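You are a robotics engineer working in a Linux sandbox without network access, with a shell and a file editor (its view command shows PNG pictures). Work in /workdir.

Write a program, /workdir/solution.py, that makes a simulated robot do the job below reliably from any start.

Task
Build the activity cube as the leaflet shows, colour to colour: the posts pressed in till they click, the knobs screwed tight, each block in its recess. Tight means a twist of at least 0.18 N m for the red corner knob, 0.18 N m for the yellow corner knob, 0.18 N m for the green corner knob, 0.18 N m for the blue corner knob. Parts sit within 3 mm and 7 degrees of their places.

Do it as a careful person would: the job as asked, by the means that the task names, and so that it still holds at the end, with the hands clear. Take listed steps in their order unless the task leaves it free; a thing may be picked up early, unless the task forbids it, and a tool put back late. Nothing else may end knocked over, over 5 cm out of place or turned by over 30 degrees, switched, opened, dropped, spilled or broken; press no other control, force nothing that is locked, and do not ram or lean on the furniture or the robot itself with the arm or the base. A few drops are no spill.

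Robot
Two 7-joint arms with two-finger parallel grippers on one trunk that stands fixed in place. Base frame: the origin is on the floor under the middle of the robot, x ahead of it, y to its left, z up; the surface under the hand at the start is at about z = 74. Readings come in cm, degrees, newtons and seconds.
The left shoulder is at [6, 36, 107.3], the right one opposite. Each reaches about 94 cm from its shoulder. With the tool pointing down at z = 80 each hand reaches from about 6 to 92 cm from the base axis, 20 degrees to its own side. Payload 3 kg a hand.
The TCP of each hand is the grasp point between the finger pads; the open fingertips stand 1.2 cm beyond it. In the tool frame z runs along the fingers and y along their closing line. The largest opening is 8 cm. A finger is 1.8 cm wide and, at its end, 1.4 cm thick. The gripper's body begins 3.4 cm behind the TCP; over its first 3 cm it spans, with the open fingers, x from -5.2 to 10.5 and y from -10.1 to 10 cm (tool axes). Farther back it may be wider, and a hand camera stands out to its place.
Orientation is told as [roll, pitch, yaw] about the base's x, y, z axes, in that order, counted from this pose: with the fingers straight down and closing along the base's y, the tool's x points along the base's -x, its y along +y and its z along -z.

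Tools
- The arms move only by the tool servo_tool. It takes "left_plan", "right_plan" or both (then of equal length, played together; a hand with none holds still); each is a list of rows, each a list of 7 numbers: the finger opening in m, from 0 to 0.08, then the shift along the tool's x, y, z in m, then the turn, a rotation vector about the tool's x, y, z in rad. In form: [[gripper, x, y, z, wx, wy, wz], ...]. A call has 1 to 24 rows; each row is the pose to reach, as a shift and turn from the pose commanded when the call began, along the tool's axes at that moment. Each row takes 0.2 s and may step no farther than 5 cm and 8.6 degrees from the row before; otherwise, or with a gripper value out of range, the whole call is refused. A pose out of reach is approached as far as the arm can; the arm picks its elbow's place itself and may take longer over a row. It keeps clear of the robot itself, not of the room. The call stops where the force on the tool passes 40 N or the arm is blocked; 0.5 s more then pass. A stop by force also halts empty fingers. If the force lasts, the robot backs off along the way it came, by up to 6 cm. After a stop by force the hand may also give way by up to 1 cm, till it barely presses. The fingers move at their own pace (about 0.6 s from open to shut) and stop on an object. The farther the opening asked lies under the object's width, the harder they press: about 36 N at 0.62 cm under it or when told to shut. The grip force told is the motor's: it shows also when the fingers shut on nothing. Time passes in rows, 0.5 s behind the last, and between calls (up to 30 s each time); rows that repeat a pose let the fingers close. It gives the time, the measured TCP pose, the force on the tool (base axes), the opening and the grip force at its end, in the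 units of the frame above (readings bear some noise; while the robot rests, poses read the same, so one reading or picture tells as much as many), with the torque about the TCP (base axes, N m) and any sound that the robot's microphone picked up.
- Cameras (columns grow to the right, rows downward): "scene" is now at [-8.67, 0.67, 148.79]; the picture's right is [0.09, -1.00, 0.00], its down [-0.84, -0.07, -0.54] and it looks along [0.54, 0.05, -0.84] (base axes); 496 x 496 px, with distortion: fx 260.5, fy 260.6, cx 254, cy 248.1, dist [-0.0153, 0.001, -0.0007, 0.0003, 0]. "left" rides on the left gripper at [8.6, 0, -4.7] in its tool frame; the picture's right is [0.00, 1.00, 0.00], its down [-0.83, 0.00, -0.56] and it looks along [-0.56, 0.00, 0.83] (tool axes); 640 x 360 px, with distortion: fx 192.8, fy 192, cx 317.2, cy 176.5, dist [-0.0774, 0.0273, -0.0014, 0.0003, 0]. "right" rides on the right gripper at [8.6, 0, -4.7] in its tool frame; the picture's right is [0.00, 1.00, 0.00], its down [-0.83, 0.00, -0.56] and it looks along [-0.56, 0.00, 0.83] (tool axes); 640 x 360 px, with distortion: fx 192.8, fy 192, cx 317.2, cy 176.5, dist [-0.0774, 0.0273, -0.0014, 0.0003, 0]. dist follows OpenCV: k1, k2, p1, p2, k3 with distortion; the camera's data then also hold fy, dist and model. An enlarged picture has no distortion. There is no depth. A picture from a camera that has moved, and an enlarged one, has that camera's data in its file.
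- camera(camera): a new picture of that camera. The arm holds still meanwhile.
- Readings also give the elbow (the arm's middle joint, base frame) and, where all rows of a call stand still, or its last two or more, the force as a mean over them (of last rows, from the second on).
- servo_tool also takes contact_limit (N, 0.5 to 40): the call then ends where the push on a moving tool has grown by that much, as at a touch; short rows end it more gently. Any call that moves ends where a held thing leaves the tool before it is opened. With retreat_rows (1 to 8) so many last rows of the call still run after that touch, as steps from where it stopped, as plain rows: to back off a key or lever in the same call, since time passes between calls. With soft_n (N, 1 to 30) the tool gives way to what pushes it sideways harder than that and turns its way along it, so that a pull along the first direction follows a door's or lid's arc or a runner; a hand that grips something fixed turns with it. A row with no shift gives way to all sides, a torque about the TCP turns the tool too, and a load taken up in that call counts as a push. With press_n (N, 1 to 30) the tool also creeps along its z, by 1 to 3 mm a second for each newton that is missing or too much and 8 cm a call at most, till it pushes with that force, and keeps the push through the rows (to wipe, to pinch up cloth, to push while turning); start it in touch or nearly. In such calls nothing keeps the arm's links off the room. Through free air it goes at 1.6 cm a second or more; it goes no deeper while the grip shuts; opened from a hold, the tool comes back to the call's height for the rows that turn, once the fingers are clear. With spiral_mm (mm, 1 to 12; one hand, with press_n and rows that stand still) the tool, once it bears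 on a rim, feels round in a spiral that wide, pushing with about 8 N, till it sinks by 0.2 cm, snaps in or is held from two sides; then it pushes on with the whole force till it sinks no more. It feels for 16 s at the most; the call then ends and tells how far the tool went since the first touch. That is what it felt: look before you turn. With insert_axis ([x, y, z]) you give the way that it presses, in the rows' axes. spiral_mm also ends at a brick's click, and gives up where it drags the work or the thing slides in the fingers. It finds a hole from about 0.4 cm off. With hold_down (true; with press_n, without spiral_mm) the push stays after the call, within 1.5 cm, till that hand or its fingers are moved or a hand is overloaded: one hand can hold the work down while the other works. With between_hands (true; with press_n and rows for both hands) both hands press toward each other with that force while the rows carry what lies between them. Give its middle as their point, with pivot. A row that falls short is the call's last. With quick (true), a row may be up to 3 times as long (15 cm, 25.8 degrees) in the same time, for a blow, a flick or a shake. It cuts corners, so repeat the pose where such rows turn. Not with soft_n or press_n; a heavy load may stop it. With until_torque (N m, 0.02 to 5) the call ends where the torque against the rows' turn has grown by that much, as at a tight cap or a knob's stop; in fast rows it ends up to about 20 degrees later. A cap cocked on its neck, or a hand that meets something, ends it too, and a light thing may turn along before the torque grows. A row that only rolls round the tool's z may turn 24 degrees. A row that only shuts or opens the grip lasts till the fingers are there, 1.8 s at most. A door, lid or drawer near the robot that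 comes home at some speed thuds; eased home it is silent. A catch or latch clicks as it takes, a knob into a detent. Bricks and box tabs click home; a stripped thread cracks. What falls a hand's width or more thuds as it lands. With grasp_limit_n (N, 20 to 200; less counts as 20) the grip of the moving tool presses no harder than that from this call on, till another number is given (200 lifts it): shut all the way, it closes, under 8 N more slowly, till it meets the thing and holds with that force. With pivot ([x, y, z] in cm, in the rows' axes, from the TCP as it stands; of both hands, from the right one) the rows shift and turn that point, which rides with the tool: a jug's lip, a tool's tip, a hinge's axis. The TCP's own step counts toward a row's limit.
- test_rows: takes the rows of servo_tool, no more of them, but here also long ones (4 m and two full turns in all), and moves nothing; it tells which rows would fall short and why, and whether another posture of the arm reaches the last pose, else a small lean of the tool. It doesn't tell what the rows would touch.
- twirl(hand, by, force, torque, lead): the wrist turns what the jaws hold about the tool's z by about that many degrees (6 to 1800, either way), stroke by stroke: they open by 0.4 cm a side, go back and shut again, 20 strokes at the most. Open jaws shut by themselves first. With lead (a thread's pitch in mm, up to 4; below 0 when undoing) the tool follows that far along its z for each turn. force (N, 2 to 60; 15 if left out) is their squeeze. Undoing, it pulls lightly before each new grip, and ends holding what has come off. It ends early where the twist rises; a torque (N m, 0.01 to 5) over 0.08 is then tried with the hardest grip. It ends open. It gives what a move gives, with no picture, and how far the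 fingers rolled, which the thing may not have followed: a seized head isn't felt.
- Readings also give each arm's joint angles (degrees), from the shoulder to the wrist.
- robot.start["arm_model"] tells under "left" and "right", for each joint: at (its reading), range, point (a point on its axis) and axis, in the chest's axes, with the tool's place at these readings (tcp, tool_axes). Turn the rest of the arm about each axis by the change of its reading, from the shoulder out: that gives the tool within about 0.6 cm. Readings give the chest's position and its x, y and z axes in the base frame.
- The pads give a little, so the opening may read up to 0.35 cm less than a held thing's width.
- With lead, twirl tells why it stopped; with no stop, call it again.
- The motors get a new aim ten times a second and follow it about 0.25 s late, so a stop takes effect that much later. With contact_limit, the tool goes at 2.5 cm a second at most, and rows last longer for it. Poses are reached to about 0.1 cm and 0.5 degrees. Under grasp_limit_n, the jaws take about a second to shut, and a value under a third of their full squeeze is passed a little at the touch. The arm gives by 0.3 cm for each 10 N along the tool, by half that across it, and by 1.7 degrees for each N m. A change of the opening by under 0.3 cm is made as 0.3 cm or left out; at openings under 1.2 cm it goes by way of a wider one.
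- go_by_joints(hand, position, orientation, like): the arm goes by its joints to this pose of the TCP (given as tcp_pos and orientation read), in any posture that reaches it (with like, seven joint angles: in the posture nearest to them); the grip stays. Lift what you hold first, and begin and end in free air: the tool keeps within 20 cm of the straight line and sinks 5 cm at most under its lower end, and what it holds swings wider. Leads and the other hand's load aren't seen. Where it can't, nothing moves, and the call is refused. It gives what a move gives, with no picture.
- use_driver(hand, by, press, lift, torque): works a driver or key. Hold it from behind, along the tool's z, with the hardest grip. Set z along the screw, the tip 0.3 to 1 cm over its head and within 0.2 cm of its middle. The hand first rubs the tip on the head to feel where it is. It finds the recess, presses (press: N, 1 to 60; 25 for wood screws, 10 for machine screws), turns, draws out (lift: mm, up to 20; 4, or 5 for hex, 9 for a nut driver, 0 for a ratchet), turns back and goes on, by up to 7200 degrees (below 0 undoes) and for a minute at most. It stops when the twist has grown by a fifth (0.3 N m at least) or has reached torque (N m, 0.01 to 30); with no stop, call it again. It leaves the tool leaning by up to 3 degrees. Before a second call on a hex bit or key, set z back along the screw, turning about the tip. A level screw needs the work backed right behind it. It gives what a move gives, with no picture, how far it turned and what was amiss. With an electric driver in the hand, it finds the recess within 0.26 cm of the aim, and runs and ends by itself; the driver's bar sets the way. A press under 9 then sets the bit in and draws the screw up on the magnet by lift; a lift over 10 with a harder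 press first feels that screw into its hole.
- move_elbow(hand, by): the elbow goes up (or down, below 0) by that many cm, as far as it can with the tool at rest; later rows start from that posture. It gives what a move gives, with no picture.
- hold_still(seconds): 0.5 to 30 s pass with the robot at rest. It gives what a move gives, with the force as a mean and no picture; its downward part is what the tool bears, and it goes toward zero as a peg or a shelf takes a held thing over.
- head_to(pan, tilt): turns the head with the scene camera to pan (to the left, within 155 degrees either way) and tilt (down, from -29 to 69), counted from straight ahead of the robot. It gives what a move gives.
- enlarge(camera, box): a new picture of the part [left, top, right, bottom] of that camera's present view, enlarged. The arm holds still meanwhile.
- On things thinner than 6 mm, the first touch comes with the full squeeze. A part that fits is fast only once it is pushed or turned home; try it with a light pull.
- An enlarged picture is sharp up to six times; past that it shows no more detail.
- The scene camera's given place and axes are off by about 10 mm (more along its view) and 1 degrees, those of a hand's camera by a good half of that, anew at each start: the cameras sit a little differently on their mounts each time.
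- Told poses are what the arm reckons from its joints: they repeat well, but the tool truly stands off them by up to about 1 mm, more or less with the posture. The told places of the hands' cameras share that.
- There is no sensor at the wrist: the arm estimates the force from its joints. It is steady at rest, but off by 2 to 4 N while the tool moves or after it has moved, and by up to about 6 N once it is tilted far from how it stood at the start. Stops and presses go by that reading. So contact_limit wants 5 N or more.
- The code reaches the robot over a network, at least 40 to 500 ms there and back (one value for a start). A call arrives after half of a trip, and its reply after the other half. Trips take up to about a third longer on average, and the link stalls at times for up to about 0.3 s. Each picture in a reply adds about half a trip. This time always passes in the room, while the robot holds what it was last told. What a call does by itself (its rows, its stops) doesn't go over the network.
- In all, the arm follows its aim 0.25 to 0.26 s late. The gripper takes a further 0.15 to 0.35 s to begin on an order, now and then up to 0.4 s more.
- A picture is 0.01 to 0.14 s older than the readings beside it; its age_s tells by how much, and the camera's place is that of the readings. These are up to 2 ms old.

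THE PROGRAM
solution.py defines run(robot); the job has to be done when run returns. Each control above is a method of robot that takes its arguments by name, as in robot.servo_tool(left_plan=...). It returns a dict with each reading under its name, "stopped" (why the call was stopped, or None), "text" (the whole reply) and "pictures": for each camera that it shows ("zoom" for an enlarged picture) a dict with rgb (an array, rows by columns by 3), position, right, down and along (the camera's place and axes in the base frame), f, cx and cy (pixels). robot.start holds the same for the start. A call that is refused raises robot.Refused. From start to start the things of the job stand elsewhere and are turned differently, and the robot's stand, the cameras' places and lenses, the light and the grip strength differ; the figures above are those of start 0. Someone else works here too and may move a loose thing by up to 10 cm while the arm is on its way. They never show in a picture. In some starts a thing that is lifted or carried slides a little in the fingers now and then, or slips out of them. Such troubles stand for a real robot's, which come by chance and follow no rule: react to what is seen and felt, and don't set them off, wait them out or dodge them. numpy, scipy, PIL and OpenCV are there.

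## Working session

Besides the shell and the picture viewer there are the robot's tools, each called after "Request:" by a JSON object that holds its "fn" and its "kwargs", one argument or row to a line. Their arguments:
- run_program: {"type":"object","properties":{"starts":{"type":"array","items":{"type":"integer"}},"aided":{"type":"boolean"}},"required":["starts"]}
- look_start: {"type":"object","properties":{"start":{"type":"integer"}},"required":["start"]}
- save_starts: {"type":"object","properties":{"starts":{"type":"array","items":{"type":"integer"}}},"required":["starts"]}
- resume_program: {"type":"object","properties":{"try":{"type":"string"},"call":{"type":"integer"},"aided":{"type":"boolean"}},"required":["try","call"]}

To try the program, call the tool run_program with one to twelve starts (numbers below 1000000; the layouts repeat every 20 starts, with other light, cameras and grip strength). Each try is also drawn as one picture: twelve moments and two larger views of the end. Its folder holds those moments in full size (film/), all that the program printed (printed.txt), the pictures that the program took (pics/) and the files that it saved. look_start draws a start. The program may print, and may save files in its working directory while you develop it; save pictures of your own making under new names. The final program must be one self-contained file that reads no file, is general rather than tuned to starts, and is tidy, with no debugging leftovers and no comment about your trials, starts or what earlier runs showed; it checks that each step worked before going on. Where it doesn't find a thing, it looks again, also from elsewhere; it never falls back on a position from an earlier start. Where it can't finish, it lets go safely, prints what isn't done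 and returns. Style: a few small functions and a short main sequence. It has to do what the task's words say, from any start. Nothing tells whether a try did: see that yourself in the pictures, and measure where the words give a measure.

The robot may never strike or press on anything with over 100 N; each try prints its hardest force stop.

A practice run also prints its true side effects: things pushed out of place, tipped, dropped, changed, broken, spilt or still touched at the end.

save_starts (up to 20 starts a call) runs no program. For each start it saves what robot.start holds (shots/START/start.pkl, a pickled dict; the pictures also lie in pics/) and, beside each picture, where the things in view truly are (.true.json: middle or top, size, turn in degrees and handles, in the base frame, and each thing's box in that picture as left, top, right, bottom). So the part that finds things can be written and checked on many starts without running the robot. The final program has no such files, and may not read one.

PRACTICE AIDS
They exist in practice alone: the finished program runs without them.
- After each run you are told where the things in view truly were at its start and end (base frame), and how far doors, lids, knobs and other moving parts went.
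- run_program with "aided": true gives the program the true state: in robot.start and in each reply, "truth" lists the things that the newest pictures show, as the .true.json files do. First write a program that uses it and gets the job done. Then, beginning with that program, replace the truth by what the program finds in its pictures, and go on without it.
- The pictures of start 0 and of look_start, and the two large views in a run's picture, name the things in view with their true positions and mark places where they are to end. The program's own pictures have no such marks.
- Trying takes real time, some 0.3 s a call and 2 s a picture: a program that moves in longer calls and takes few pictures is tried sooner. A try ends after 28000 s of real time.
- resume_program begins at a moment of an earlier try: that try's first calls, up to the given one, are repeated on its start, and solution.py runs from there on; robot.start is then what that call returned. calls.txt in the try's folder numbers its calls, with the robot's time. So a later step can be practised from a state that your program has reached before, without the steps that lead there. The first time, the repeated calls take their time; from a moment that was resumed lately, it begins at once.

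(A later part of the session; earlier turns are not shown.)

```bash
cd /workdir && sed -n 420,900p cube.py
```

```text
SHOULDER = np.array([6, 36, 107.3])     # the left one
WRIST_BACK, WRIST_IN = 20.7, 8.8        # from the TCP to the wrist joint: along the fingers, and toward the shoulder
WRIST_FREE = -130, 40                   # angles of the last joint that leave it room both ways
STAND = 17.5                            # how far the robot's own stand reaches ahead
FOLDED = 21.9                           # the wrist comes no nearer to the shoulder
REACH = 77.5                            # from a shoulder, with the fingers down and some room to spare
CLEAR = 90.0                            # over the top of everything but the leaflet
HIGH = 103.0                            # where the hand may turn any way with a part in it
JAWS = box((-.9, 0, .9), np.linspace(-1, 1, 15), (1.2, 0, -1.2, -2.4))     # y: in halves of their outer width
WRIST = np.vstack([box(np.linspace(-3.2, 3.2, 5), np.linspace(-10.1, 10.1, 15), (-3.4, -6.5, -9.5)),
                   box(np.linspace(-5.2, 10.5, 11), range(-4, 5, 2), (-3.4, -6.5, -9.5)),
                   prism(16, [(-z, 5.5) for z in range(12, 28, 2)])])


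class Eye:
    """What carries a camera. `told` is where the robot says that the camera is."""

    def __init__(self, robot, camera, lens):
        self.robot, self.camera, self.lens = robot, camera, lens
        self.fix, self.gain = np.eye(4), np.array([1, 1, 1.12])

    def look(self, shape, pose, margin=1.0):
        """An enlarged picture of the shape, with a margin round it."""
        local, lens = carry(inv(self.told @ self.fix), np.vstack(bodies(shape, pose))), self.lens
        rays = np.vstack([(local[:, :2] + d) / np.maximum(local[:, 2:], 2) for d in (-margin, margin)]).clip(-1.8, 1.8)
        square = (rays ** 2).sum(1, keepdims=True).clip(0, 2)
        bent = rays * (1 + lens["dist"][0] * square + lens["dist"][1] * square ** 2)
        size = np.array(lens["rgb"].shape[1::-1])
        pixels = (bent * lens["f"] + [lens["cx"], lens["cy"]]).clip(0, size)
        half = size * np.clip((np.ptp(pixels, axis=0) / size).max(), 1 / 6, 0.9) / 2
        middle = np.clip((pixels.min(0) + pixels.max(0)) / 2, half, size - half)
        window = np.r_[middle - half, middle + half].round().astype(int).tolist()
        return View(self.robot.enlarge(camera=self.camera, box=window)["pictures"]["zoom"], self.fix, self.gain)

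    def balance(self, view, base):
        """Sets the colours right by the bare wood of the base."""
        spots = view.project(carry(base, box(range(-2, 3), (-6, -2, 0, 2, 6), (2,))))[0]
        wood = np.median(sample(view.rgb, spots[None])[0], axis=0) / self.gain + 1
        self.gain = np.clip(WOOD * wood[1] / wood, (0.88, 1, 1.03), (1.07, 1, 1.25))


class Head(Eye):
    """The scene camera, which overlooks the table."""

    def __init__(self, robot):
        robot.head_to(pan=0, tilt=50)
        super().__init__(robot, "scene", robot.camera(camera="scene")["pictures"]["scene"])
        self.told = camera_pose(self.lens)

    def agree(self, seen, true):
        """Corrects the camera's pose by one thing whose pose is known better."""
        self.fix = inv(self.told) @ true @ inv(seen) @ self.told @ self.fix


class Arm(Eye):
    """One arm with its gripper and camera."""

    def __init__(self, robot, side):
        super().__init__(robot, side, robot.start["pictures"][side])
        self.side, self.sign, self.reply = side, 1 if side == "left" else -1, robot.start
        self.easy_yaw, self.mount = -50 * self.sign, inv(self.pose) @ camera_pose(self.lens)
        self.opening, self.holding, self.parked, self.clicked = 8.0, None, False, False

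    @property
    def told(self):
        return self.pose @ self.mount

    @property
    def pose(self):
        return tool(*self.reply[self.side + "_tcp_pos"], *self.reply[self.side + "_orientation"][::-1])

    @property
    def width(self):
        return self.reply[self.side + "_width"]

    def call(self, name, **arguments):
        try:
            self.reply, self.parked = getattr(self.robot, name)(**arguments), False
        except self.robot.Refused as refusal:
            raise Setback(f"the robot refused a move: {refusal}") from None
        self.clicked |= "snap" in self.reply["text"]
        stopped = self.reply["stopped"] or ""
        if self.holding and ("left the tool" in stopped or self.width < self.holding - 0.45):
            self.holding = None
            raise Slip("it slipped out of the fingers")
        return stopped

    def rows(self, steps):
        return np.array([[self.opening / 100, *(s[:3] / 100), *np.radians(s[3:])] for s in steps]).tolist()

    def play(self, steps, **options):
        return self.call("servo_tool", **{self.side + "_plan": self.rows(steps)}, **options)

    def leaned(self, pose):
        """The pose, leaned outward about the TCP where the arm could not fold tightly enough for it."""
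        offset = pose[:3, 3] - SHOULDER * (1, self.sign, 1)
        hinge = np.array([-offset[1], offset[0], 0]) / norm(offset[:2])
        for lean in np.arange(0, 25, 0.5):
            turn = Rotation.from_rotvec(lean * hinge, degrees=True)
            along = turn.apply(pose[:3, 2])
            if norm(offset - WRIST_BACK * along + WRIST_IN * np.cross(hinge, along)) > FOLDED:
                break
        return nudge([*pose[:3, 3], *lean * hinge]) @ frame(*-pose[:3, 3]) @ pose

    def go(self, target, stride=4.0, rest=2, **options):
        """Straight to the pose. Only a move with a contact limit may end early; then it tells so."""
        target = self.leaned(target)
        for _ in range(8):
            step = step_of(inv(self.pose) @ target)
            count = int(max(1, np.ceil(norm(step[:3]) / stride), np.ceil(norm(step[3:]) / 8)))
            stopped = self.play([step * min(1, (k + 1) / count) for k in range(count + rest)][:24], **options)
            require(not stopped or "contact_limit" in options, "the arm was stopped on its way: " + stopped)
            if stopped or count + rest <= 24:
                break
        require(stopped or norm(target[:3, 3] - self.pose[:3, 3]) < 3, "the place is out of reach")
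        return bool(stopped)

    def reaches(self, poses):
        """Whether the arm could go through these poses from where it is."""
        steps = [step_of(inv(self.pose) @ pose) for pose in poses]
        reply = self.robot.test_rows(**{self.side + "_plan": self.rows(steps)})
        return self.side + " hand would fall short" not in reply

    def settle(self, target, tip):
        """Goes to the pose and corrects till the point `tip` of the tool is there."""
        self.go(target)
        for _ in range(3):
            off = carry(target, tip) - carry(self.pose, tip)
            if norm(off[:2]) < 0.04:
                return
            self.go(frame(*0.8 * off) @ self.pose)
        require(norm(off) < 0.3, "the place is out of reach")

    def lower(self, by, stride, limit):
        """Down till it touches something; tells whether it did."""
        return self.go(frame(z=-by) @ self.pose, stride, rest=1, contact_limit=limit)

    def rise(self, height, slack=0.5):
        if self.pose[2, 3] < height - slack:
            self.go(frame(z=height - self.pose[2, 3]) @ self.pose, 1.5 if self.holding else 4, rest=0)

    def travel(self, target, height):
        """Up to the height, across, and cautiously down to the pose, turning the wrist the way it has room."""
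        self.rise(height)
        if abs(wrap(yaw_of(self.pose) - self.easy_yaw) - wrap(yaw_of(target) - self.easy_yaw)) > 170:
            self.go(tool(*self.pose[:3, 3], self.easy_yaw), rest=0)
        if target[2, 3] > height - 0.5:
            self.go(target)
        else:
            self.go(frame(z=height - target[2, 3]) @ target, rest=0)
            require(not self.go(target, 1.0, contact_limit=15), "something is in the hand's way")

    def park(self):
        """Out of the head camera's way, and back to the upright posture that the arm drifts from as it works."""
        if not self.parked:
            place, wrist = [42, 45 * self.sign, 105], self.reply[self.side + "_joint angles"][-1]
            self.rise(100)
            if not WRIST_FREE[0] < wrist < WRIST_FREE[1]:
                self.go(self.pose @ frame(yaw=np.clip(wrist, *WRIST_FREE) - wrist), rest=0)
            if self.reaches([tool(*place)]):
                self.go(tool(*place))
            with suppress(Setback):
                self.call("go_by_joints", hand=self.side, position=place, orientation=[0, 0, 0],
                          like=[14 * self.sign, -30, 0, 152, 0, 58, 14 * self.sign])
        self.parked = True

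    def grip(self, opening, **options):
        self.opening, self.holding = opening, None
        return self.play([np.zeros(6)] * 4, **options)

    def take(self, width):
        self.grip(0)
        require(abs(self.width - width) < 0.3, "the fingers did not close on it")
        self.holding, self.clicked = width, False

    def drag(self, top, shift):
        """Sets the shut fingertips on the top of a thing and slides it under a light push; `shift` is in tool axes."""
        self.opening = 0
        self.travel(frame(z=2.2) @ top, self.pose[2, 3])
        self.grip(0)
        require(self.lower(2, 0.15, 5), "it is no longer where it was")
        self.play([np.r_[shift, 0, 0, 0] * share for share in np.linspace(0.04, 1, 24)], press_n=4)
        self.rise(top[2, 3] + 4)

    def insert(self, held, there, depth, play, spirals):
        """Lowers the held thing into its place; tells whether it went home.

        If it meets the rim, it is pushed once for each of `spirals`, feeling round by that many mm."""
        def gap():
            return (inv(there) @ self.pose @ held)[2, 3]

        self.settle(there @ frame(z=depth + 0.4) @ inv(held), held[:3, 3])
        touched = self.lower(gap() + 1.3, 0.12, 8)
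        for spiral in spirals:
            if gap() > play and not self.clicked:
                self.play([np.zeros(6)] * 5, press_n=8, **({"spiral_mm": spiral} if spiral else {}))
                if play < gap() < depth - 0.8:
                    self.lower(gap() + 1.3, 0.12, 8)
        aside = norm((inv(there) @ self.pose @ held)[:2, 3])
        return self.clicked or touched and -0.9 < gap() < play and aside < 0.55

    def twirl(self, by, lead, **options):
        """Turns what stands between the fingers; tells whether the twist stopped it, and how far it went."""
        width, self.holding = self.holding or self.opening - 1.5, None
        stopped = self.call("twirl", hand=self.side, by=by, lead=lead, **options)
        require(self.width > width - 0.5, "it fell off its thread")
        turned = abs(self.reply["fingers rolled"])
        self.grip(width + 1.5)
        return "twist" in stopped, turned

    def fingers(self):
        """Room round both fingers, where no outline can be trusted."""
        inner = self.width / 2 - 0.1
        return [carry(self.pose, box((-1.05, 1.05), (s * inner, s * (inner + 1.8)), (-4, 1.35))) for s in (-1, 1)]

    def calibrate(self, shape, pose):
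        """Finds how the camera really sits on the hand from views of a thing that lies still; returns its pose."""
        seen = []
        for x, y, height, yaw in ((-3, 0, 27, 0), (-1, 9, 17, 0), (-1, -8, 17, 0), (-1, 0, 17, 70), (-7, 0, 17, 0),
                                  (1, 2, 17, -90), (-8, 2, 25, -90), (0, 0, 22, -170), (0, 0, 22, -45)):
            self.go(tool(pose[0, 3] + x, pose[1, 3] + y * self.sign, TABLE + height, yaw * self.sign), rest=3)
            view = self.look(shape, pose, 1.5 if seen else 4)
            there, share = seek(view, shape, pose, 5, 10, (1, 1, 1, 2, 2, 5))
            require(share > 0.4, "the base is not where it was seen")
            pose = pose if seen else frame(*there[:2, 3], TABLE, yaw_of(there))
            marks = trace(view, shape, there, 0.12)
            seen.append((view, marks[marks[:, 7] > 0][::2]))

        def errors(step):
            return np.concatenate([misfit(v, m, pose @ nudge(step[6:]), v.told @ nudge(step[:6])) for v, m in seen])

        weights = np.concatenate([marks[:, 8] for _, marks in seen])
        step = adjust(errors, weights, (3, 3, 3, 6, 6, 6, 3, 3, 0, 0, 0, 10), 0.05)
        require(np.percentile(np.abs(errors(step)), 85) < 0.1, "the views of the base disagree")
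        self.fix = nudge(step[:6])
        self.balance(view, there)
        return pose @ nudge(step[6:])


# ---------------------------------------------------------------- the parts

class Part:
    """shape, grasp: in its own frame, foot at z = 0. seat: in the cube's frame. period: turn that changes nothing."""
    stand_off = (0, 0, 9)       # from the grasp to the first look at it
    last_look = 3.0             # height over the grasp of the last look
    pick_yaw = place_yaw = 0    # of the right hand, where nothing is in its way; the left one mirrors them
    drift, swivel = 0.04, 0.3   # how far it may sit shifted across the fingers, and turned about them
    pivot = 0                   # and how far it may have swung between them
    play = 0.4                  # it is in if it ends no higher over its seat than this
    spirals = (0, 3, 4)         # how it is helped over the rim of its seat
    tries = 3                   # how often it is offered to its seat before it is taken anew
    loose = True                # it waits in no holder, so it may stand on the tray or beside it
    shortfalls = (0.3, 0.3)     # for each round of tries to take it: how far over the grasp the fingers may stop
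    askew = 35                  # how far the closing jaws can turn it, once it has toppled
    spots = box((0,), (0,), (0.4, 1))   # where it may then be held: from the grasp, in the tool's axes
    tips = (0, -15, 15, -28, 28)        # and how far from upright it may be set down

    @property
    def waiting(self):
        """Its shape where it waits on the tray."""
        return getattr(self, "stand", self.shape)

    @property
    def colour(self):
        return self.shape[0][0]

    def turned(self, pose, yaw):
        """Its poses that look like this one; first those in which the hand holds it at about this yaw."""
        options = [pose @ frame(yaw=turn) for turn in np.arange(0, 360, max(self.period, 22.5))]
        return sorted(options, key=lambda option: abs(wrap(yaw_of(option @ self.grasp) - yaw)))

    def trim(self, change, bumped):
        """How far to correct its place along the tool's x, after it was seen to have moved by `change` in the hand."""
        return 0

    def footing(self, views, pose, landing):
        """How much speaks for this end of the toppled part being its foot."""
        return pose[2, 2]

    def fasten(self, arm, there):
        pass

    def added_to(self, model, seat):
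        """The cube's model with this part in it."""
        return model + moved(self.shape, seat)


class Post(Part):
    period, width, entry, play, loose = 90, 2.2, 1.2, 0.35, False
    last_look, drift, shortfalls = 5.0, 0, (0.3,)
    askew, spots, tips = 48, box((0,), (0,), (0.4, 1.6, 4, 6.5, 8)), (0, -90, 90)
    grasp = tool(z=9.1)

    def __init__(self, colour):
        self.name, self.seat = colour + " post", frame(*6.8 * np.array(CORNERS[colour]), 0.8)
        rib = np.vstack([box((.36, 1.1), (.36, 1.1), (0, 9.13)), box((.52, 1.1), (.52, 1.1), (9.63,))])
        core, foot = box((-.6, .6), (-.6, .6), (0, 9.63)), box((-1.1, 1.1), (-1.1, 1.1), (0, 1.2))
        self.shape = [(colour, body) for body in [rib * (i, j, 1) for i, j in CORNERS.values()] + [core, foot]]
        self.shape.append((None, prism(8, [(9.63, .5), (12.1, .5)])))
        self.stand = [(colour, np.maximum(body, (-9, -9, 2.1))) for colour, body in self.shape[:5]]
        self.stand += [self.shape[-1], (None, box((-2, 2), (-2, 2), (0, 2.3)))]

    def footing(self, views, pose, landing):
        """How much the pictures differ from their surroundings where it would have its stud."""
        contrast = 0
        for view in views:
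            line, depth = view.project(carry(pose, box((0,), (0,), np.linspace(10.3, 11.7, 8))))
            across = (line[-1] - line[0])[::-1] * (1, -1)
            across *= view.f / depth.mean() / (norm(across) + 1e-9)
            strip = sample(view.rgb, line[:, None] + np.array([-0.85, -0.3, 0, 0.3, 0.85])[:, None] * across)
            contrast += np.minimum(*[norm(strip[:, 1:4] - strip[:, [k]], axis=2).max(1) for k in (0, 4)]).mean()
        return contrast

    def fasten(self, arm, there):
        for _ in range(2):
            for push in (12, 17, 22, 26, 30, 30):
                if not arm.clicked:
                    require((inv(there @ self.grasp) @ arm.pose)[2, 3] < 1.2, "it gives way under the push")
                    arm.play([np.zeros(6)] * 5, press_n=push)
            if not arm.clicked:
                arm.lower(1.5, 0.07, 40)
            if arm.clicked:
                return
            arm.grip(self.width + 0.8)
            arm.take(self.width)
        raise Setback("it did not click")


class Panel(Part):
    period, width, entry, play, loose = 180, 0.6, 8.5, 1.2, False
    drift, pivot, spirals, tries, shortfalls = 0.3, 4, (), 5, (0.3,)
    stand_off, pick_yaw, place_yaw = (0, -7, 8), 90, 45
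    askew, spots, tips = 53, box((-4.7, -3.3, -1.6, 0, 1.6, 3.3, 4.7), (0,), (0.5, 1.9, 3.3, 4.7, 6.1)), (0, -90, 90)
    grasp = tool(z=7.5, yaw=90)

    def __init__(self, colour, x, y):
        self.name, self.seat = colour + " panel", frame(6.8 * x, 6.8 * y, 2.0, 90 * y)
        board = box((-.28, .28), (-6.1, 6.1), (0, 8.4))
        faces = [(colour, box((x,), (-6.07, 6.07), (0.03, 8.37))) for x in (-.28, .28)]
        rims = [("wood", board[side]) for side in (board[:, 2] > 0, board[:, 1] > 0, board[:, 1] < 0)]
        self.shape = faces + rims + [(None, board)]

    def trim(self, change, bumped):
        """Seen edge-on, a small shift is mostly the camera's error. An end that met a post has been swung up by it."""
        if bumped:
            return 0.1 * np.sign(change[4]) * (abs(change[4]) > 0.15)
        return -np.clip(0.65 * (change[0] + self.grasp[2, 3] * np.radians(change[4])), -0.11, 0.11)

    def footing(self, views, pose, landing):
        return -norm(pose[:3, 3] - landing)

    def added_to(self, model, seat):
        return model + moved(self.shape[-1:], seat)


class Lid(Part):
    name, period, width, entry, swivel = "lid", 360, 2.35, 2.4, 3
    grasp, seat = tool(z=3.1), frame(z=10.5)
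    shape = plate(1.42, 6.8, 1.745) + [(None, prism(12, [(1.4, 1.2), (4, 1.2)]))]

    def added_to(self, model, seat):
        return moved(self.shape, seat)


class Knob(Part):
    period, width, entry, play, spirals = 45, 2.6, 1.0, 0.95, (0,)
    pick_yaw = place_yaw = 90
    grasp, shortfalls = tool(z=1.4), (0.3, 0.95)        # the second round may stop on the tray's rim

    def __init__(self, colour):
        self.name, self.seat = colour + " knob", frame(*6.8 * np.array(CORNERS[colour]), 11.92)
        self.shape = [(colour, prism(8, [(0, 1.14), (.22, 1.357), (1.55, 1.357), (1.84, 1.18), (2, .7)], 22.5))]

    def footing(self, views, pose, landing):
        return fit(views, self.shape, pose, TOPPLED)[1] + 0.3 * pose[2, 2]

    def fasten(self, arm, there):
        """Starts it under a light push, and turns it down its six turns till a second try finds it tight too.

        One that binds much sooner sits askew and is begun again."""
        arm.play([step_of(frame(yaw=max(0, turn))) for turn in range(-30, 140, 10)], press_n=7)
        rolled, stops, lead = 130, 0, 1.25
        for _ in range(10):
            torque, force = (0.3, 15) if rolled < 2600 else (0.25, 40) if rolled < 4200 else (0.2, 40)
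            tight, turned = arm.twirl(1800, lead, torque=torque, force=force)
            rolled, lead = rolled + turned, 0.2
            if tight and rolled < 1500:
                rolled, lead = max(0, rolled - arm.twirl(-rolled, -1.25)[1]), 1.25
                continue
            arm.go(tool(*arm.pose[:2, 3], there[2, 3] + 1.5, yaw_of(arm.pose) + 45))
            stops += tight
            if tight and (stops > 1 or arm.twirl(60, lead, torque=0.2, force=40)[0]):
                return
        require(stops, "it did not get tight")


class Block(Part):
    entry, play = 0.8, 0.3

    def __init__(self, colour, sides, radius, x, y):
        self.name, self.seat, self.period = colour + " block", frame(x, y, 11.12), 360 / sides
        turn, inner = 45 * (sides == 4), radius * np.cos(np.pi / sides)
        bevel = radius * (1 - 0.1 / inner)
        self.shape = [(colour, prism(sides, [(0, bevel), (.1, radius), (2.9, radius), (3, bevel)], turn))]
        if sides == 3:
            self.width, self.grasp = radius + inner, tool((radius - inner) / 2, 0, 2.6, 90)
        else:
            self.width, self.grasp = 2 * inner, tool(z=2.6)
        self.pick_yaw, self.place_yaw = 90, 90 * bool(y)


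BASE = plate(2.0, 3.94, 1.11)
# The tray of the panels, from the middle of the posts' holder: its floor, its rim, that holder, the panels' pegs.
RACK = ([box((-13.9, 13.9), ys, (0, z)) for ys, z in (((-8.2, 18.5), 0), ((-8.2, -7.8), 1), ((18.1, 18.5), 1))]
        + [box((13.5 * s, 13.9 * s), (-8.2, 18.5), (0, 1)) for s in (-1, 1)] + [box((-12.2, 12.2), (-2, 2), (0, 1.6))]
        + [box((x - .9, x + .9), (y - .5, y + .5), (0, 2.6)) for x in (-9.3, -3.1, 3.1, 9.3) for y in (7.1, 13.9)])
PARTS = ([Post(colour) for colour in CORNERS]
         + [Panel("pink", 0, 1), Panel("teal", 1, 0), Panel("purple", 0, -1), Panel("orange", -1, 0), Lid()]
         + [Knob(colour) for colour in CORNERS]
         + [Block("yellow", 6, 1.668, 0, 5), Block("green", 3, 2.086, 4.65, 0),
            Block("blue", 4, 1.904, 0, -5), Block("red", 32, 1.47, -5, 0)])


# ---------------------------------------------------------------- the work

class Bench:
    """The robot, and what it knows of the cube: its pose and what it looks like so far."""

    def __init__(self, robot):
        self.left, self.right = self.arms = Arm(robot, "left"), Arm(robot, "right")
        self.head = Head(robot)
        self.model, self.cube, self.home = BASE, None, None
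        self.levels = dict.fromkeys(PARTS, TRAY)        # the height of what each part stands on
        self.sources = {}                               # where each part stood when it was first taken

    def built_before(self, part):
        return moved(BASE + shape_of({done: done.seat for done in PARTS[:PARTS.index(part)]}), self.cube)

    def rack(self):
        """The bodies of the panels' tray, placed by where the posts stood in it; none till all were taken."""
        posts = np.array([pose[:2, 3] for part, pose in self.sources.items() if isinstance(part, Post)])
        if len(posts) < 4:
            return []
        along = posts[posts[:, 0].argmax()] - posts[posts[:, 0].argmin()]
        yaw = np.degrees(np.arctan2(along[1], along[0])) + 180 * (posts[0, 1] > self.home[1])
        return [carry(frame(*posts.mean(0), TRAY, yaw), body) for body in RACK]

    def surveys(self, shape, period, z, possible):
        """Likely poses of the shape, each from new pictures: of the head camera, and of the hands' from the sides."""
        for cameras in ([self.head] * 2, [self.head] * 2, self.arms, [self.head] * 2, self.arms):
            for arm in self.arms:
                arm.park()
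            pose = likeliest(cameras, shape, period, z, possible)
            if pose is not None:
                yield pose

    def find_cube(self):
        pose = next(self.surveys(self.model, 360, TABLE, lambda *_: True), None)
        require(pose is not None, "the cube is not to be seen")
        self.cube = pose

    def on_table(self, spot):
        """Whether what seems to be there is neither on the floor nor a picture on the leaflet behind the cube."""
        x, y = spot[:2] - self.home
        return x > -25 and (x < 13 or abs(y) > 25)

    def in_the_open(self, view, pose):
        """Whether it is on the table, and no part of the cube."""
        top = np.vstack([body for _, body in self.model])[:, 2].max()
        cube = carry(self.cube, box((-8.8, 8.8), (-8.8, 8.8), (0, top)))
        return self.on_table(pose[:3, 3]) and not blocked(view.pose[:3, 3], carry(pose, [[0, 0, 1]]), cube)[0]

    def track(self, arm, hidden=()):
        """Measures the cube with this hand's camera; tells whether it was there."""
        view, hidden = arm.look(self.model, self.cube), arm.fingers() + list(hidden)
        guess = frame(*self.cube[:2, 3], TABLE, yaw_of(self.cube))
        pose, share = fit(view, self.model, guess, (1, 1, 0.05, 0, 0, 5), hidden)
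        if share < 0.6:
            pose, share = max((pose, share), seek(view, self.model, guess, 3, 10, hidden=hidden), key=lambda f: f[1])
        if share > 0.45:
```

```bash
cd /workdir && sed -n 900,1463p cube.py
```

```text
        if share > 0.45:
            self.cube = pose
        return share > 0.45

    def sight_cube(self, arm):
        """Measures the cube from above with an empty hand, and looks for it first if it has been moved."""
        for _ in range(2):
            (self.left if arm is self.right else self.right).park()
            arm.opening = 8.0
            arm.travel(self.cube @ tool(z=CLEAR + 2.5 - TABLE), CLEAR + 2)
            if self.track(arm):
                return
            self.find_cube()
        raise Setback("the cube cannot be made out")

    def calibrate(self, arm):
        self.find_cube()
        self.head.balance(self.head.look(BASE, self.cube, 2), self.cube)
        seen, self.cube = self.cube, arm.calibrate(BASE, self.cube)
        self.head.agree(seen, self.cube)
        self.home = self.cube[:2, 3]

    def overreach(self):
        """How far the cube has to come nearer for both hands to reach all its corners."""
        posts = carry(self.cube, box((-6.8, 6.8), (-6.8, 6.8), (0,)))
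        return (posts[:, 0] - 6 - np.sqrt(REACH ** 2 - (posts[:, 1] + 36) ** 2)).max()

    def draw_near(self, arm):
        """Slides the bare base toward the robot, with two fingers behind its far edge."""
        for _ in range(4):
            self.sight_cube(arm)
            if self.overreach() < 0.5:
                return
            behind = frame(*self.cube[:3, 3], wrap(yaw_of(self.cube), 90)) @ tool(10.5, 0, 1.8)
            arm.travel(frame(z=3) @ behind, CLEAR - 5)
            require(not arm.lower(3, 0.5, 10), "something is in the way behind the base")
            pull = self.overreach() + 0.3
            arm.go(frame(-pull - 0.8) @ arm.pose, 0.4, contact_limit=20)
            arm.go(frame(1) @ arm.pose)
            self.cube = frame(-pull) @ self.cube
        raise Setback("the base stays out of reach")

    def ways_to(self, arm, part, pose):
        """The yaws in which the hand can take the part without meeting the cube, the handiest first."""
        def free(hand):
            x, y, z = np.abs(carry(inv(self.cube) @ hand, WRIST)).T
            return not part.loose or np.all((np.maximum(x, y) > 9.8) | (z > 15))

        hands = [option @ part.grasp for option in part.turned(pose, -arm.sign * part.pick_yaw)]
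        return [yaw_of(hand) for hand in hands if free(hand)]


def sight(arm, part, pose, enough=(0.65, 0.5)):
    """The hand camera's view of the part from above and its pose in that view, if it stands near this pose."""
    arm.opening = part.width + 1.6
    for needed in enough:
        pose = part.turned(pose, -arm.sign * part.pick_yaw)[0]
        arm.travel(pose @ part.grasp @ frame(*np.multiply(part.stand_off, (1, -1, -1))), CLEAR + 2)
        view = arm.look(part.waiting, pose, 4)
        pose, share = seek(view, part.waiting, pose, 4, min(part.period / 2, 60), hidden=arm.fingers())
        if share > needed:
            return view, pose
        if share < 0.25:
            break
    return None


def locate(bench, part):
    """The arm that is to take the part, and its sighting of it."""
    empty = []

    def possible(view, pose):
        return bench.in_the_open(view, pose) and all(norm(pose[:2, 3] - place) > 1.5 for place in empty)

    for guess in bench.surveys(part.waiting, part.period, bench.levels[part], possible):
        arm = bench.left if guess[1, 3] > bench.cube[1, 3] else bench.right
        sighting = sight(arm, part, guess)
        if sighting:
            return arm, sighting
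        empty.append(guess[:2, 3])
    raise Setback("it is not to be seen")


def sight_again(arm, part, pose):
    sighting = sight(arm, part, pose)
    require(sighting, "it is no longer where it was")
    return sighting


def reach_for(arm, part, sighting, yaw):
    """Takes a last look from close by and lowers the open fingers round the part, unless they bump; gives its pose."""
    pose = part.turned(sighting[1], yaw)[0]
    hand = pose @ part.grasp
    arm.travel(frame(z=part.last_look) @ hand, arm.pose[2, 3])
    view = arm.look(part.waiting, pose)
    pose, share = fit(view, part.waiting, pose, hidden=arm.fingers())
    if share < 0.55:
        sought = seek(view, part.waiting, pose, 2, 15, hidden=arm.fingers())
        pose, share = max((pose, share), sought, key=lambda f: f[1])
    require(share > 0.33 and norm(pose[:2, 3] - sighting[1][:2, 3]) < 1.6, "it is no longer where it was")
    lift = lift_between([sighting, (view, pose)])
    if part.loose and 0.25 < abs(lift) < 2.5:
        ray = pose[:3, 3] + (0, 0, 1.2) - view.pose[:3, 3]
        pose, _ = fit(view, part.waiting, frame(*ray * lift / ray[2]) @ pose, hidden=arm.fingers())
    pose = part.turned(pose, yaw_of(hand))[0]
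    arm.settle(frame(z=2.5) @ pose @ part.grasp, (0, 0, 0))
    arm.go(pose @ part.grasp, 0.4, rest=1, contact_limit=10)
    return pose


def make_room(arm, part, pose, yaw):
    """Slides the part along the fingers' closing line, away from another that is in a finger's way; gives its pose."""
    hand = part.turned(pose, yaw)[0] @ part.grasp
    others = shape_of(neighbours(part, [arm.look(part.shape, pose, 6)], pose[:3, 3]))
    across, along, _ = np.vstack([np.zeros((0, 3)), *bodies(others, inv(hand))]).T
    in_the_way = along[(np.abs(across) < 1.5) & (np.abs(along) < part.width / 2 + 2.4)]
    if not len(in_the_way):
        return pose
    shift, top = np.array([0, -2.5 * np.sign(in_the_way.mean()), 0]), np.vstack(bodies(part.shape, pose))[:, 2].max()
    arm.drag(frame(z=top - hand[2, 3]) @ hand, shift)
    return frame(*hand[:3, :3] @ shift) @ pose


def pick(bench, arm, part, sighting):
    """Takes the part that was sighted, from a side that has room; returns its pose as it stood and in the hand."""
    arm.opening = part.width + 1.6
    for shortfall in part.shortfalls:
        yaws = bench.ways_to(arm, part, sighting[1])
        for yaw in yaws[:5]:
            pose = reach_for(arm, part, sighting, yaw)
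            off = step_of(inv(arm.pose) @ pose @ part.grasp)
            if off[2] < shortfall:
                with suppress(Setback):
                    arm.take(part.width)
                    return pose, nudge(off * (1, 0, 1, 0, 1, 0)) @ inv(part.grasp)
                arm.grip(part.width + 1.6)
            sighting = sight_again(arm, part, pose)
        if part.loose and yaws:
            sighting = sight_again(arm, part, make_room(arm, part, sighting[1], yaws[0]))
    raise Setback("the fingers find no room beside it")


def in_hand(arm, part, held, doubt):
    """The part's pose in the hand as the hand's camera shows it now; it may have slid down between the fingers."""
    view = arm.look(part.shape, arm.pose @ held, 1.5)
    hand = view.told @ inv(arm.mount)
    pose, share = hand, 0.0
    tight = np.array([part.drift, .1, .4, .3, part.pivot, part.swivel])
    for slack in [tight, np.maximum(tight, (.2, 0, 0, 0, 2, 0))][doubt:]:
        for slide in (0, 0.5, 1, 1.5) if share < 0.55 else ():
            found = fit(view, moved(part.shape, held), hand @ frame(z=slide), slack, arm.fingers(), 0.5)
            if found[1] > share + 0.04:
                pose, share = found
    require(share > 0.3, "it cannot be made out in the hand")
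    return inv(hand) @ pose @ held


def hover(bench, arm, part, held, seat):
    """Brings the held part over its seat, a panel beside it, and measures the cube from there."""
    aside = frame(*seat[:2, 3] * 0.6 * isinstance(part, Panel), part.entry + 2.5)
    for _ in range(3):
        arm.travel(bench.cube @ aside @ seat @ inv(held), CLEAR + part.grasp[2, 3])
        if isinstance(part, Lid) or bench.track(arm, bodies(part.shape, arm.pose @ held)):
            return
        bench.find_cube()
    raise Setback("the cube cannot be made out")


def place(bench, arm, part, held):
    """Sets the held part into its seat; returns the seat in the cube's frame."""
    seat = inv(bench.cube) @ part.turned(bench.cube @ part.seat, -arm.sign * part.place_yaw)[0]
    trim = np.eye(4)
    for attempt in range(part.tries):
        hover(bench, arm, part, held, seat)
        before, held = held, in_hand(arm, part, held, attempt == 1)
        trim[0, 3] += part.trim(step_of(held @ inv(before)), attempt > 0)
        if isinstance(part, Panel):
            arm.go(bench.cube @ seat @ frame(z=part.entry + 2.5) @ inv(trim @ held), rest=0)
        if arm.insert(trim @ held, bench.cube @ seat, part.entry, part.play, part.spirals):
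            return seat
    raise Setback("it does not go into its place")


def put_back(arm, part, held, source):
    """Returns the held part to where it was taken, or else sets it down where the hand is."""
    try:
        arm.travel(source @ frame(z=4) @ inv(held), CLEAR + part.grasp[2, 3])
        with suppress(Setback):
            held = in_hand(arm, part, held, False)
        arm.insert(held, source, 2.7, 0.5, (0,) if part.loose else part.spirals)
    except Setback:
        if arm.holding:
            arm.lower(arm.pose[2, 3] - TABLE, 0.3, 8)
    arm.grip(part.width + 1.4)


def astray(bench, arm, part, seat):
    """Looks at the part that was let go. Gives nothing if it sits in its seat, and else the view and its pose."""
    before, bench.model = bench.model, part.added_to(bench.model, seat)
    for height in (6, 10):
        spot = (bench.cube if isinstance(part, Panel) else bench.cube @ seat)[:2, 3]
        level = (bench.cube @ seat @ part.grasp)[2, 3] + height + 2 * isinstance(part, Panel)
        arm.travel(tool(*spot, level, yaw_of(arm.pose)), level)
        bench.track(arm)
        there = bench.cube @ seat
        view = arm.look(part.shape, there, 1.5)
        hidden = arm.fingers() + ([] if isinstance(part, Lid) else bodies(before, bench.cube))
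        pose, share = max((fit(view, part.shape, there @ frame(z=z), (.2, .2, .5, 2, 2, 10), hidden)
                           for z in (0, 0.8)), key=lambda found: found[1])
        off = step_of(inv(there) @ pose)
        if share > 0.45 and np.all(np.abs([*off[:5], wrap(off[5], part.period)]) < (.4, .4, .3, 4, 4, 7)):
            return None
    bench.model = before
    require(share > 0.4, "it is not in its place")
    return view, frame(*pose[:3, 3], yaw_of(pose))


# ---------------------------------------------------------------- a part that has toppled

APPROACH = [frame(z=-back) for back in (5, 2.5, 0)]
ASKEW = [frame(z=0.6) @ nudge([0, 0, 0, tilt, 0, twist]) @ frame(z=-0.6)
         for tilt, twist in product(range(-70, 71, 10), range(-60, 61, 15))]


def look_round(bench, arm, spot):
    """Wide views of the spot from five sides."""
    views, arm.opening = [], 8.0
    for turn in (144, 72, 0, -72, -144):
        hand = tool(*spot[:2], CLEAR + 3, arm.easy_yaw + turn) @ frame(3)
        with suppress(Setback):
            arm.travel(frame(min(0, bench.home[0] + 9 - hand[0, 3])) @ hand, CLEAR + 3)
            views.append(arm.look([(None, box(*[(-4, 4)] * 3))], frame(*spot), 9))
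    return views


def neighbours(part, views, spot):
    """The poses of the later parts that the views show waiting near the spot."""
    poses = {}
    for other in PARTS[PARTS.index(part) + 1:]:
        turn = min(other.period / 2, 60) if other.loose and other.period < 360 else 15
        roughs = [(*next(search(view, other.waiting, frame(*spot[:2], TRAY), 22, turn)), view) for view in views]
        found = [seek(view, other.waiting, rough, 2, 5, LEANING) for rough, score, view in roughs if score > 0.04]
        pose, share = max(found, key=lambda f: f[1], default=(None, 0))
        if share > (0.75 if other.colour == part.colour else 0.4):
            poses[other] = pose
    return poses


def pose_among(part, views, known, landing):
    """The pose of a part that lies any way round near where it landed, and the share of its outline that agrees."""
    found = [(view, patch, view.ground(patch, TRAY + 3))
             for view in views for patch in patches(view, part.colour, known)]
    found = [(view, patch, at.mean(0), cv2.contourArea(np.float32(at[:, :2]))) for view, patch, at in found
             if norm(at.mean(0) - landing) < 25]
    require(found, "it is not to be seen")
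    spot = max(found, key=lambda f: f[3])[2]
    points = np.vstack([body for colour, body in part.shape if colour == part.colour])
    near = {view: [patch for seen, patch, at, _ in found if seen is view and norm(at - spot) < 3 + np.ptp(points) / 2]
            for view in views}
    roughs = tumbled([(view, np.vstack(near[view])) for view in views if near[view]], points, spot)[:8]
    hidden = bodies(known, frame())
    pose, share = max((fit(views, part.shape, rough, TOPPLED, hidden) for rough in roughs), key=lambda f: f[1])
    over = pose @ frame(z=points[:, 2].max(), roll=180)
    return max(pose, over, key=lambda end: part.footing(views, end, landing)), share


def examine(bench, arm, part, landing):
    """The pose of a part that has fallen, and those of the parts that wait round it."""
    spot = landing + (0, 0, 3)
    for _ in range(2):
        views = look_round(bench, arm, spot)
        others = neighbours(part, views, spot)
        pose, share = pose_among(part, views, bench.built_before(part) + shape_of(others), landing)
        aimed, spot = spot, np.vstack(bodies(part.shape, pose)).mean(0)
        if share > 0.5 and norm(spot[:2] - aimed[:2]) < 6:
            break
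    require(share > 0.33, "it cannot be made out where it fell")
    return pose, others


class Clutter:
    """The heights of the table up to its edge, of these bodies on it, and of the leaflet behind the cube's home."""

    def __init__(self, known, home, edge=STAND):
        leaflet = [box((14.5 + k, 35 - k), (-25, 21), (0, 3 * k + 3)) + (*home, TABLE) for k in range(10)]
        x = np.arange(800) / 4 - 50
        table = np.tile(np.float32(TABLE * ((x < STAND) | (x > edge - 0.25))), (800, 1))
        self.edge, self.ground, heights = edge, self.raised(table, known), self.raised(table, known + leaflet)
        self.near = cv2.dilate(heights, np.ones((3, 3)))
        self.wide = cv2.dilate(np.maximum(heights, np.float32(RIM) * (x > edge + 6)), np.ones((7, 7)))

    def raised(self, table, known):
        heights = table.copy()
        for body in sorted(known, key=lambda body: body[:, 2].max()):
            cv2.fillConvexPoly(heights, cv2.convexHull(self.cells(body)), float(body[:, 2].max()))
        return heights

    @staticmethod
    def cells(points):
        return np.int32(4 * (points[:, :2] + (50, 100))).clip(0, 799)

    def index(self, points):
        return tuple(self.cells(points).T[::-1])

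    def room(self, hand, opening):
        """How high the gripper's body stands over all that, up to 2 cm; below 0 if something is in its way."""
        def over(heights, points):
            points = carry(hand, points)
            return (points[:, 2] - heights[self.index(points)]).min()

        return min(2, over(self.wide, WRIST)) if over(self.near, JAWS * (1, opening / 2 + 1.4, 1)) > 0.2 else -1


def holds(part):
    """Cost and pose of the tool on the part, swung about the closing line, for all holds that keep it off the palm."""
    corners = np.vstack(bodies(part.shape, frame()))
    for turn, spot, flip, swing, back in product(np.arange(0, 180, max(part.period, 45)), part.spots, (0, 180),
                                                 range(-180, 180, 10), (0, 0.6)):
        hold = frame(yaw=turn) @ part.grasp @ frame(*spot, flip, swing) @ frame(z=-back)
        if carry(inv(hold), corners)[:, 2].min() > -3.1:
            yield back + (1 + hold[2, 2]) / 2, hold


def pickups(part, pose, hold, clutter):
    """Cost, pose and opening of a hand that comes square on, or so little askew that the jaws right the part."""
    corners = np.vstack([body for colour, body in part.shape if colour])
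    bulk = box(*[np.linspace(a, b, int((b - a) / 0.3) + 2) for a, b in zip(corners.min(0), corners.max(0))])
    bulk = bulk[norm(bulk - hold[:3, 3], axis=1) < 5]
    for turn in ASKEW:
        hand, askew = pose @ hold @ turn, np.degrees(np.arccos(min(1, turn[1, 1])))
        if askew < part.askew and hand[2, 2] < 0.1 and abs(hand[2, 1]) < 0.7:
            x, y, z = carry(inv(hold @ turn), bulk).T
            between = (np.abs(x) < 1.1) & (z < 1.35)
            hand, opening = hand @ frame(y=(y[between].min() + y[between].max()) / 2), np.ptp(y[between]) + 1.2
            if opening < 8 and clutter.room(hand, opening) > 0:
                room = min(clutter.room(hand @ step, opening) for step in APPROACH)
                spin = abs(np.cross(carry(inv(hold), corners.mean(0)), turn[:3, 1])[1]) * askew / 80
                if room > 0:
                    yield askew / 10 + spin + 2 * max(0, z[between].min() + 0.8) - 0.7 * room, hand, opening


def slides(pose, clutter):
    """Cost, shift and new pose for each free way to slide a lying panel till it tips or juts over the table's edge."""
    up, heights = pose[:3, 0] * np.sign(pose[2, 0]), clutter.ground.copy()
    board = carry(pose, box((0,), np.arange(-6.4, 6.5, 0.16), np.arange(-0.3, 8.8, 0.16))) - 0.28 * up
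    np.minimum.at(heights, clutter.index(board), board[:, 2].clip(TABLE))       # nothing reaches through it
    board = carry(pose, box((0,), np.linspace(-6, 6, 41), np.linspace(0.1, 8.3, 28))) - 0.28 * up
    middle = board.mean(0)
    spread = np.c_[board[:, :2] - middle[:2], np.ones(len(board))]
    for way in ring(16, 1, 0)[4:13]:
        underside, lowest = board[:, 2] + 0.2, middle[2] + 0.2
        for length in np.arange(0.5, 40, 0.5):
            ground = heights[clutter.index(board + length * way)]
            plane = linprog((0, 0, 1), -spread, -ground, bounds=(None, None)).x     # its slopes and height at rest
            inside = middle[0] + length * way[0] - clutter.edge
            if (ground - underside).max() > 0.3 or plane[2] > lowest + 0.2 or inside < 1.1:
                break
            underside, lowest = spread @ plane, min(lowest, plane[2])
            if inside < 1.6 or norm(plane[:2]) > 0.36 and length % 1.5 == 0:
                shift = length * way + (0, 0, plane[2] - middle[2])
                turn = Rotation.align_vectors([np.r_[-plane[:2], 1]], [up])[0].as_rotvec(degrees=True)
                yield length / 10 + 2 * way[0], shift, nudge([*middle + shift, *turn]) @ frame(*-middle) @ pose


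def setdowns(part, hold, clearing, clutter):
    """Cost and pose of the part in the clearing: upright, on an edge from where it falls upright, or on its side."""
    corners = np.vstack(bodies(part.shape, frame()))
    for yaw, tip in product(range(0, 360, 45), part.tips):
        pose = frame(*clearing, yaw) @ hold @ frame(pitch=tip) @ inv(hold)
        pose[:3, 3] += clearing - np.r_[carry(pose, corners).mean(0)[:2], carry(pose, corners)[:, 2].min()]
        room = clutter.room(pose @ hold, part.width + 1.6)
        if room > 0:
            yield abs(tip) / 20 - room / 2, pose


def pinch(arm, part, hand):
    """Comes in along the fingers, shuts them, and lifts, so that the part turns square between them."""
    arm.travel(frame(z=6) @ hand @ APPROACH[0], HIGH)
    for target, stride in ((hand @ APPROACH[0], 0.5), (hand, 0.3)):
        if arm.go(target, stride, rest=1, contact_limit=10) and norm(arm.pose[:3, 3] - target[:3, 3]) > 0.6:
            arm.go(arm.pose @ APPROACH[1])
            raise Setback("the fingers bumped into something")
    arm.grip(0)
    arm.go(frame(z=10) @ hand, 1.0)
    arm.take(part.width)


class Rescue:
    """Gets a part back on its foot that was taken from `source` and left the fingers over `landing`."""

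    def __init__(self, bench, arm, part, source, landing):
        self.bench, self.arm, self.part, self.source, self.landing = bench, arm, part, source, landing
        self.station = tool(48, 28 * arm.sign, HIGH, arm.easy_yaw)
        self.clearing = np.r_[bench.home + (-4, 52 * arm.sign), TABLE]
        self.tried, self.verdicts, self.edge, self.cleared = [], {}, None, False

    def within_reach(self, *way):
        key = tuple((way[-1][:3] * (4, 4, 4, 0.1)).round().ravel()), len(way)
        if key not in self.verdicts and len(self.verdicts) < 300:
            self.verdicts[key] = self.arm.reaches([frame(z=HIGH - way[0][2, 3]) @ way[0], *way])
        return self.verdicts.get(key)

    def plan(self, pose, clutter):
        """The hand's pose and opening to take the fallen part, and its poses in the hand and set down; or nothing."""
        part, home, options = self.part, self.bench.home, []
        trays = Clutter([box((-14, 20), (-40, 40), (0, 13)) + (*home, TABLE)], home)
        for awkward, hold in holds(part):
            ways = list(pickups(part, pose, hold, clutter))
            rests = setdowns(part, hold, self.clearing, trays) if ways else ()
            for (cost, hand, opening), (more, rest) in product(ways, rests):
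                cost += awkward + more + 3 * sum(norm(hand[:3] - old[:3]) < 1.5 for old in self.tried)
                options.append((cost, hand, opening, inv(hold), rest))
        for _, hand, opening, held, rest in sorted(options, key=lambda option: option[0]):
            if self.within_reach(hand @ APPROACH[0], hand) and self.within_reach(rest @ inv(held)):
                return hand, opening, held, rest
        return None

    def slide_plan(self, pose, clutter):
        """The hand's pose and the shift that slide a flat panel to where it can be taken; or nothing."""
        top = bodies(self.part.shape, pose)[-1].mean(0) + (0, 0, 0.3)
        hands = [frame(*top, 0, *lean) @ tool(yaw=self.arm.easy_yaw + yaw)
                 for lean in ((0, 0), (-20, 0), (20, 0), (0, 20)) for yaw in sorted(range(-140, 141, 20), key=abs)]
        for _, shift, slid in sorted(slides(pose, clutter), key=lambda slide: slide[0])[:20]:
            free = [hand for hand in hands if all(clutter.room(frame(*way) @ hand @ frame(z=-1.8), 0) > 0
                                                  for way in (0 * shift, shift * (0.5, 0.5, 0), shift))]
            if free and self.plan(slid, clutter):
                return free[0], shift * (1, 1, 0) @ free[0][:3, :3]
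        return None

    def set_down(self, held, pose):
        """Puts the held part on bare table in or near this pose and lets it settle; returns where it stands."""
        arm = self.arm
        try:
            arm.travel(self.station, HIGH)
            arm.travel(tool(*self.clearing[:2] - (5, 17 * arm.sign), HIGH), HIGH)
            view = arm.look([(None, box((-14, 14), (-14, 14), (0,)))], frame(*self.clearing))
            pose = frame(*bare_spot(view, self.clearing) - self.clearing) @ pose
            arm.travel(self.station, HIGH)
            arm.travel(frame(z=4) @ pose @ inv(held), HIGH)
            arm.lower(7, 0.25, 7)
        finally:
            self.landing = np.r_[(arm.pose @ held)[:2, 3], TRAY]
        for gap in (0.7, 1.6):
            arm.grip(self.part.width + gap)
        arm.rise(HIGH)
        arm.go(self.station)
        return frame(z=TABLE - pose[2, 3]) @ pose

    def survey(self, others):
        """The clutter round the fallen part, after a look at the table's edge."""
        bench, arm, spot = self.bench, self.arm, np.r_[self.bench.home + (-17, 8 * self.arm.sign), TABLE]
        if self.edge is None:
            arm.travel(tool(*spot[:2], HIGH, -90 * arm.sign), HIGH)
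            self.edge = table_edge(arm.look([(None, box((-16, 0), (-15, 15), (0,)))], frame(*spot)), spot)
        arm.travel(self.station, HIGH)
        known = bodies(bench.built_before(self.part) + shape_of(others), frame()) + bench.rack()
        return Clutter(known, bench.home, self.edge)

    def clear_way(self, pose, others):
        """Stands the waiting panel that is nearest to the fallen part on the bare table in front of the rack."""
        gaps = {other: norm(at[:2, 3] - pose[:2, 3]) for other, at in others.items() if isinstance(other, Panel)}
        panel = min(gaps, key=gaps.get, default=None)
        require(panel and gaps[panel] < 12 and self.bench.rack() and not self.cleared, "the hand finds no way to it")
        source, held = pick(self.bench, self.arm, panel, sight_again(self.arm, panel, others[panel]))
        self.cleared, self.bench.levels[panel] = True, TABLE
        put_back(self.arm, panel, held, frame(self.edge + 4.5, source[1, 3], TABLE, yaw_of(source)))

    def fetch(self, pose, others):
        """One try to get the fallen part to the clearing; gives its pose there, or nothing."""
        arm, clutter = self.arm, self.survey(others)
        plan = self.plan(pose, clutter)
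        slide = not plan and isinstance(self.part, Panel) and abs(pose[2, 0]) > 0.88 and self.slide_plan(pose, clutter)
        if not plan and not slide:
            return self.clear_way(pose, others)
        try:
            if slide:
                return arm.drag(*slide)
            hand, arm.opening, held, rest = plan
            self.tried.append(hand)
            pinch(arm, self.part, hand)
            return self.set_down(held, rest)
        except Setback as trouble:
            print("Setback:", trouble)
            arm.grip(min(8.0, arm.width + 1.4))

    def sighting(self):
        """A new sighting of the part, which is first set down elsewhere if it has toppled or stands by the cube."""
        bench, arm, part = self.bench, self.arm, self.part
        sighting = not part.loose and sight(arm, part, self.source, (0.72,))
        for _ in range(8):
            if sighting:
                break
            pose, others = examine(bench, arm, part, self.landing)
            if pose[2, 2] < 0.998 or not bench.ways_to(arm, part, pose):
                pose = self.fetch(pose, others)
            if pose is not None and pose[2, 2] > 0.8:
                sighting = sight(arm, part, frame(*pose[:3, 3], yaw_of(pose)))
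        require(sighting, "it cannot be stood up")
        bench.levels[part] = sighting[1][2, 3]
        return sighting


# ---------------------------------------------------------------- the sequence

def install(bench, part):
    """Finds the part, takes it to its seat and makes sure that it is in."""
    if isinstance(part, Lid):
        bench.sight_cube(bench.left)
    arm, sighting = locate(bench, part)
    for _ in range(4):
        source, held = pick(bench, arm, part, sighting)
        bench.sources.setdefault(part, source)
        try:
            seat = place(bench, arm, part, held)
            part.fasten(arm, bench.cube @ seat)
        except Setback as trouble:
            require(arm.holding or isinstance(trouble, Slip), trouble)
            if arm.holding:
                put_back(arm, part, held, source)
            require(not isinstance(part, Lid), trouble)
            print("Setback:", trouble)
            sighting = Rescue(bench, arm, part, source, np.r_[(arm.pose @ held)[:2, 3], TRAY]).sighting()
            continue
        arm.grip(part.width + 1.4)
        if isinstance(part, (Post, Knob)):
            bench.model = part.added_to(bench.model, seat)
            return
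        sighting = astray(bench, arm, part, seat)
        if not sighting:
            return
    raise Setback("it does not stay in its place")


def persist(bench, step, subject):
    """Does the step, and does it anew after a setback."""
    for attempts_left in (4, 3, 2, 1, 0):
        try:
            return step(subject)
        except Setback as trouble:
            print("Setback:", trouble)
            for arm in bench.arms:
                if not arm.parked:
                    arm.grip(min(8.0, arm.width + 1.4))
            if not attempts_left:
                raise


def build(bench, todo):
    try:
        persist(bench, bench.calibrate, bench.right)
        persist(bench, bench.calibrate, bench.left)
        persist(bench, bench.draw_near, bench.left)
        while todo:
            persist(bench, lambda part: install(bench, part), todo[0])
            todo.pop(0)
    except Setback as trouble:
        print(f"Stopped, as {trouble}. Not done:", ", ".join(part.name for part in todo))
    for arm in bench.arms:
        with suppress(Setback):
            arm.park()


def run(robot):
    build(Bench(robot), list(PARTS))
```

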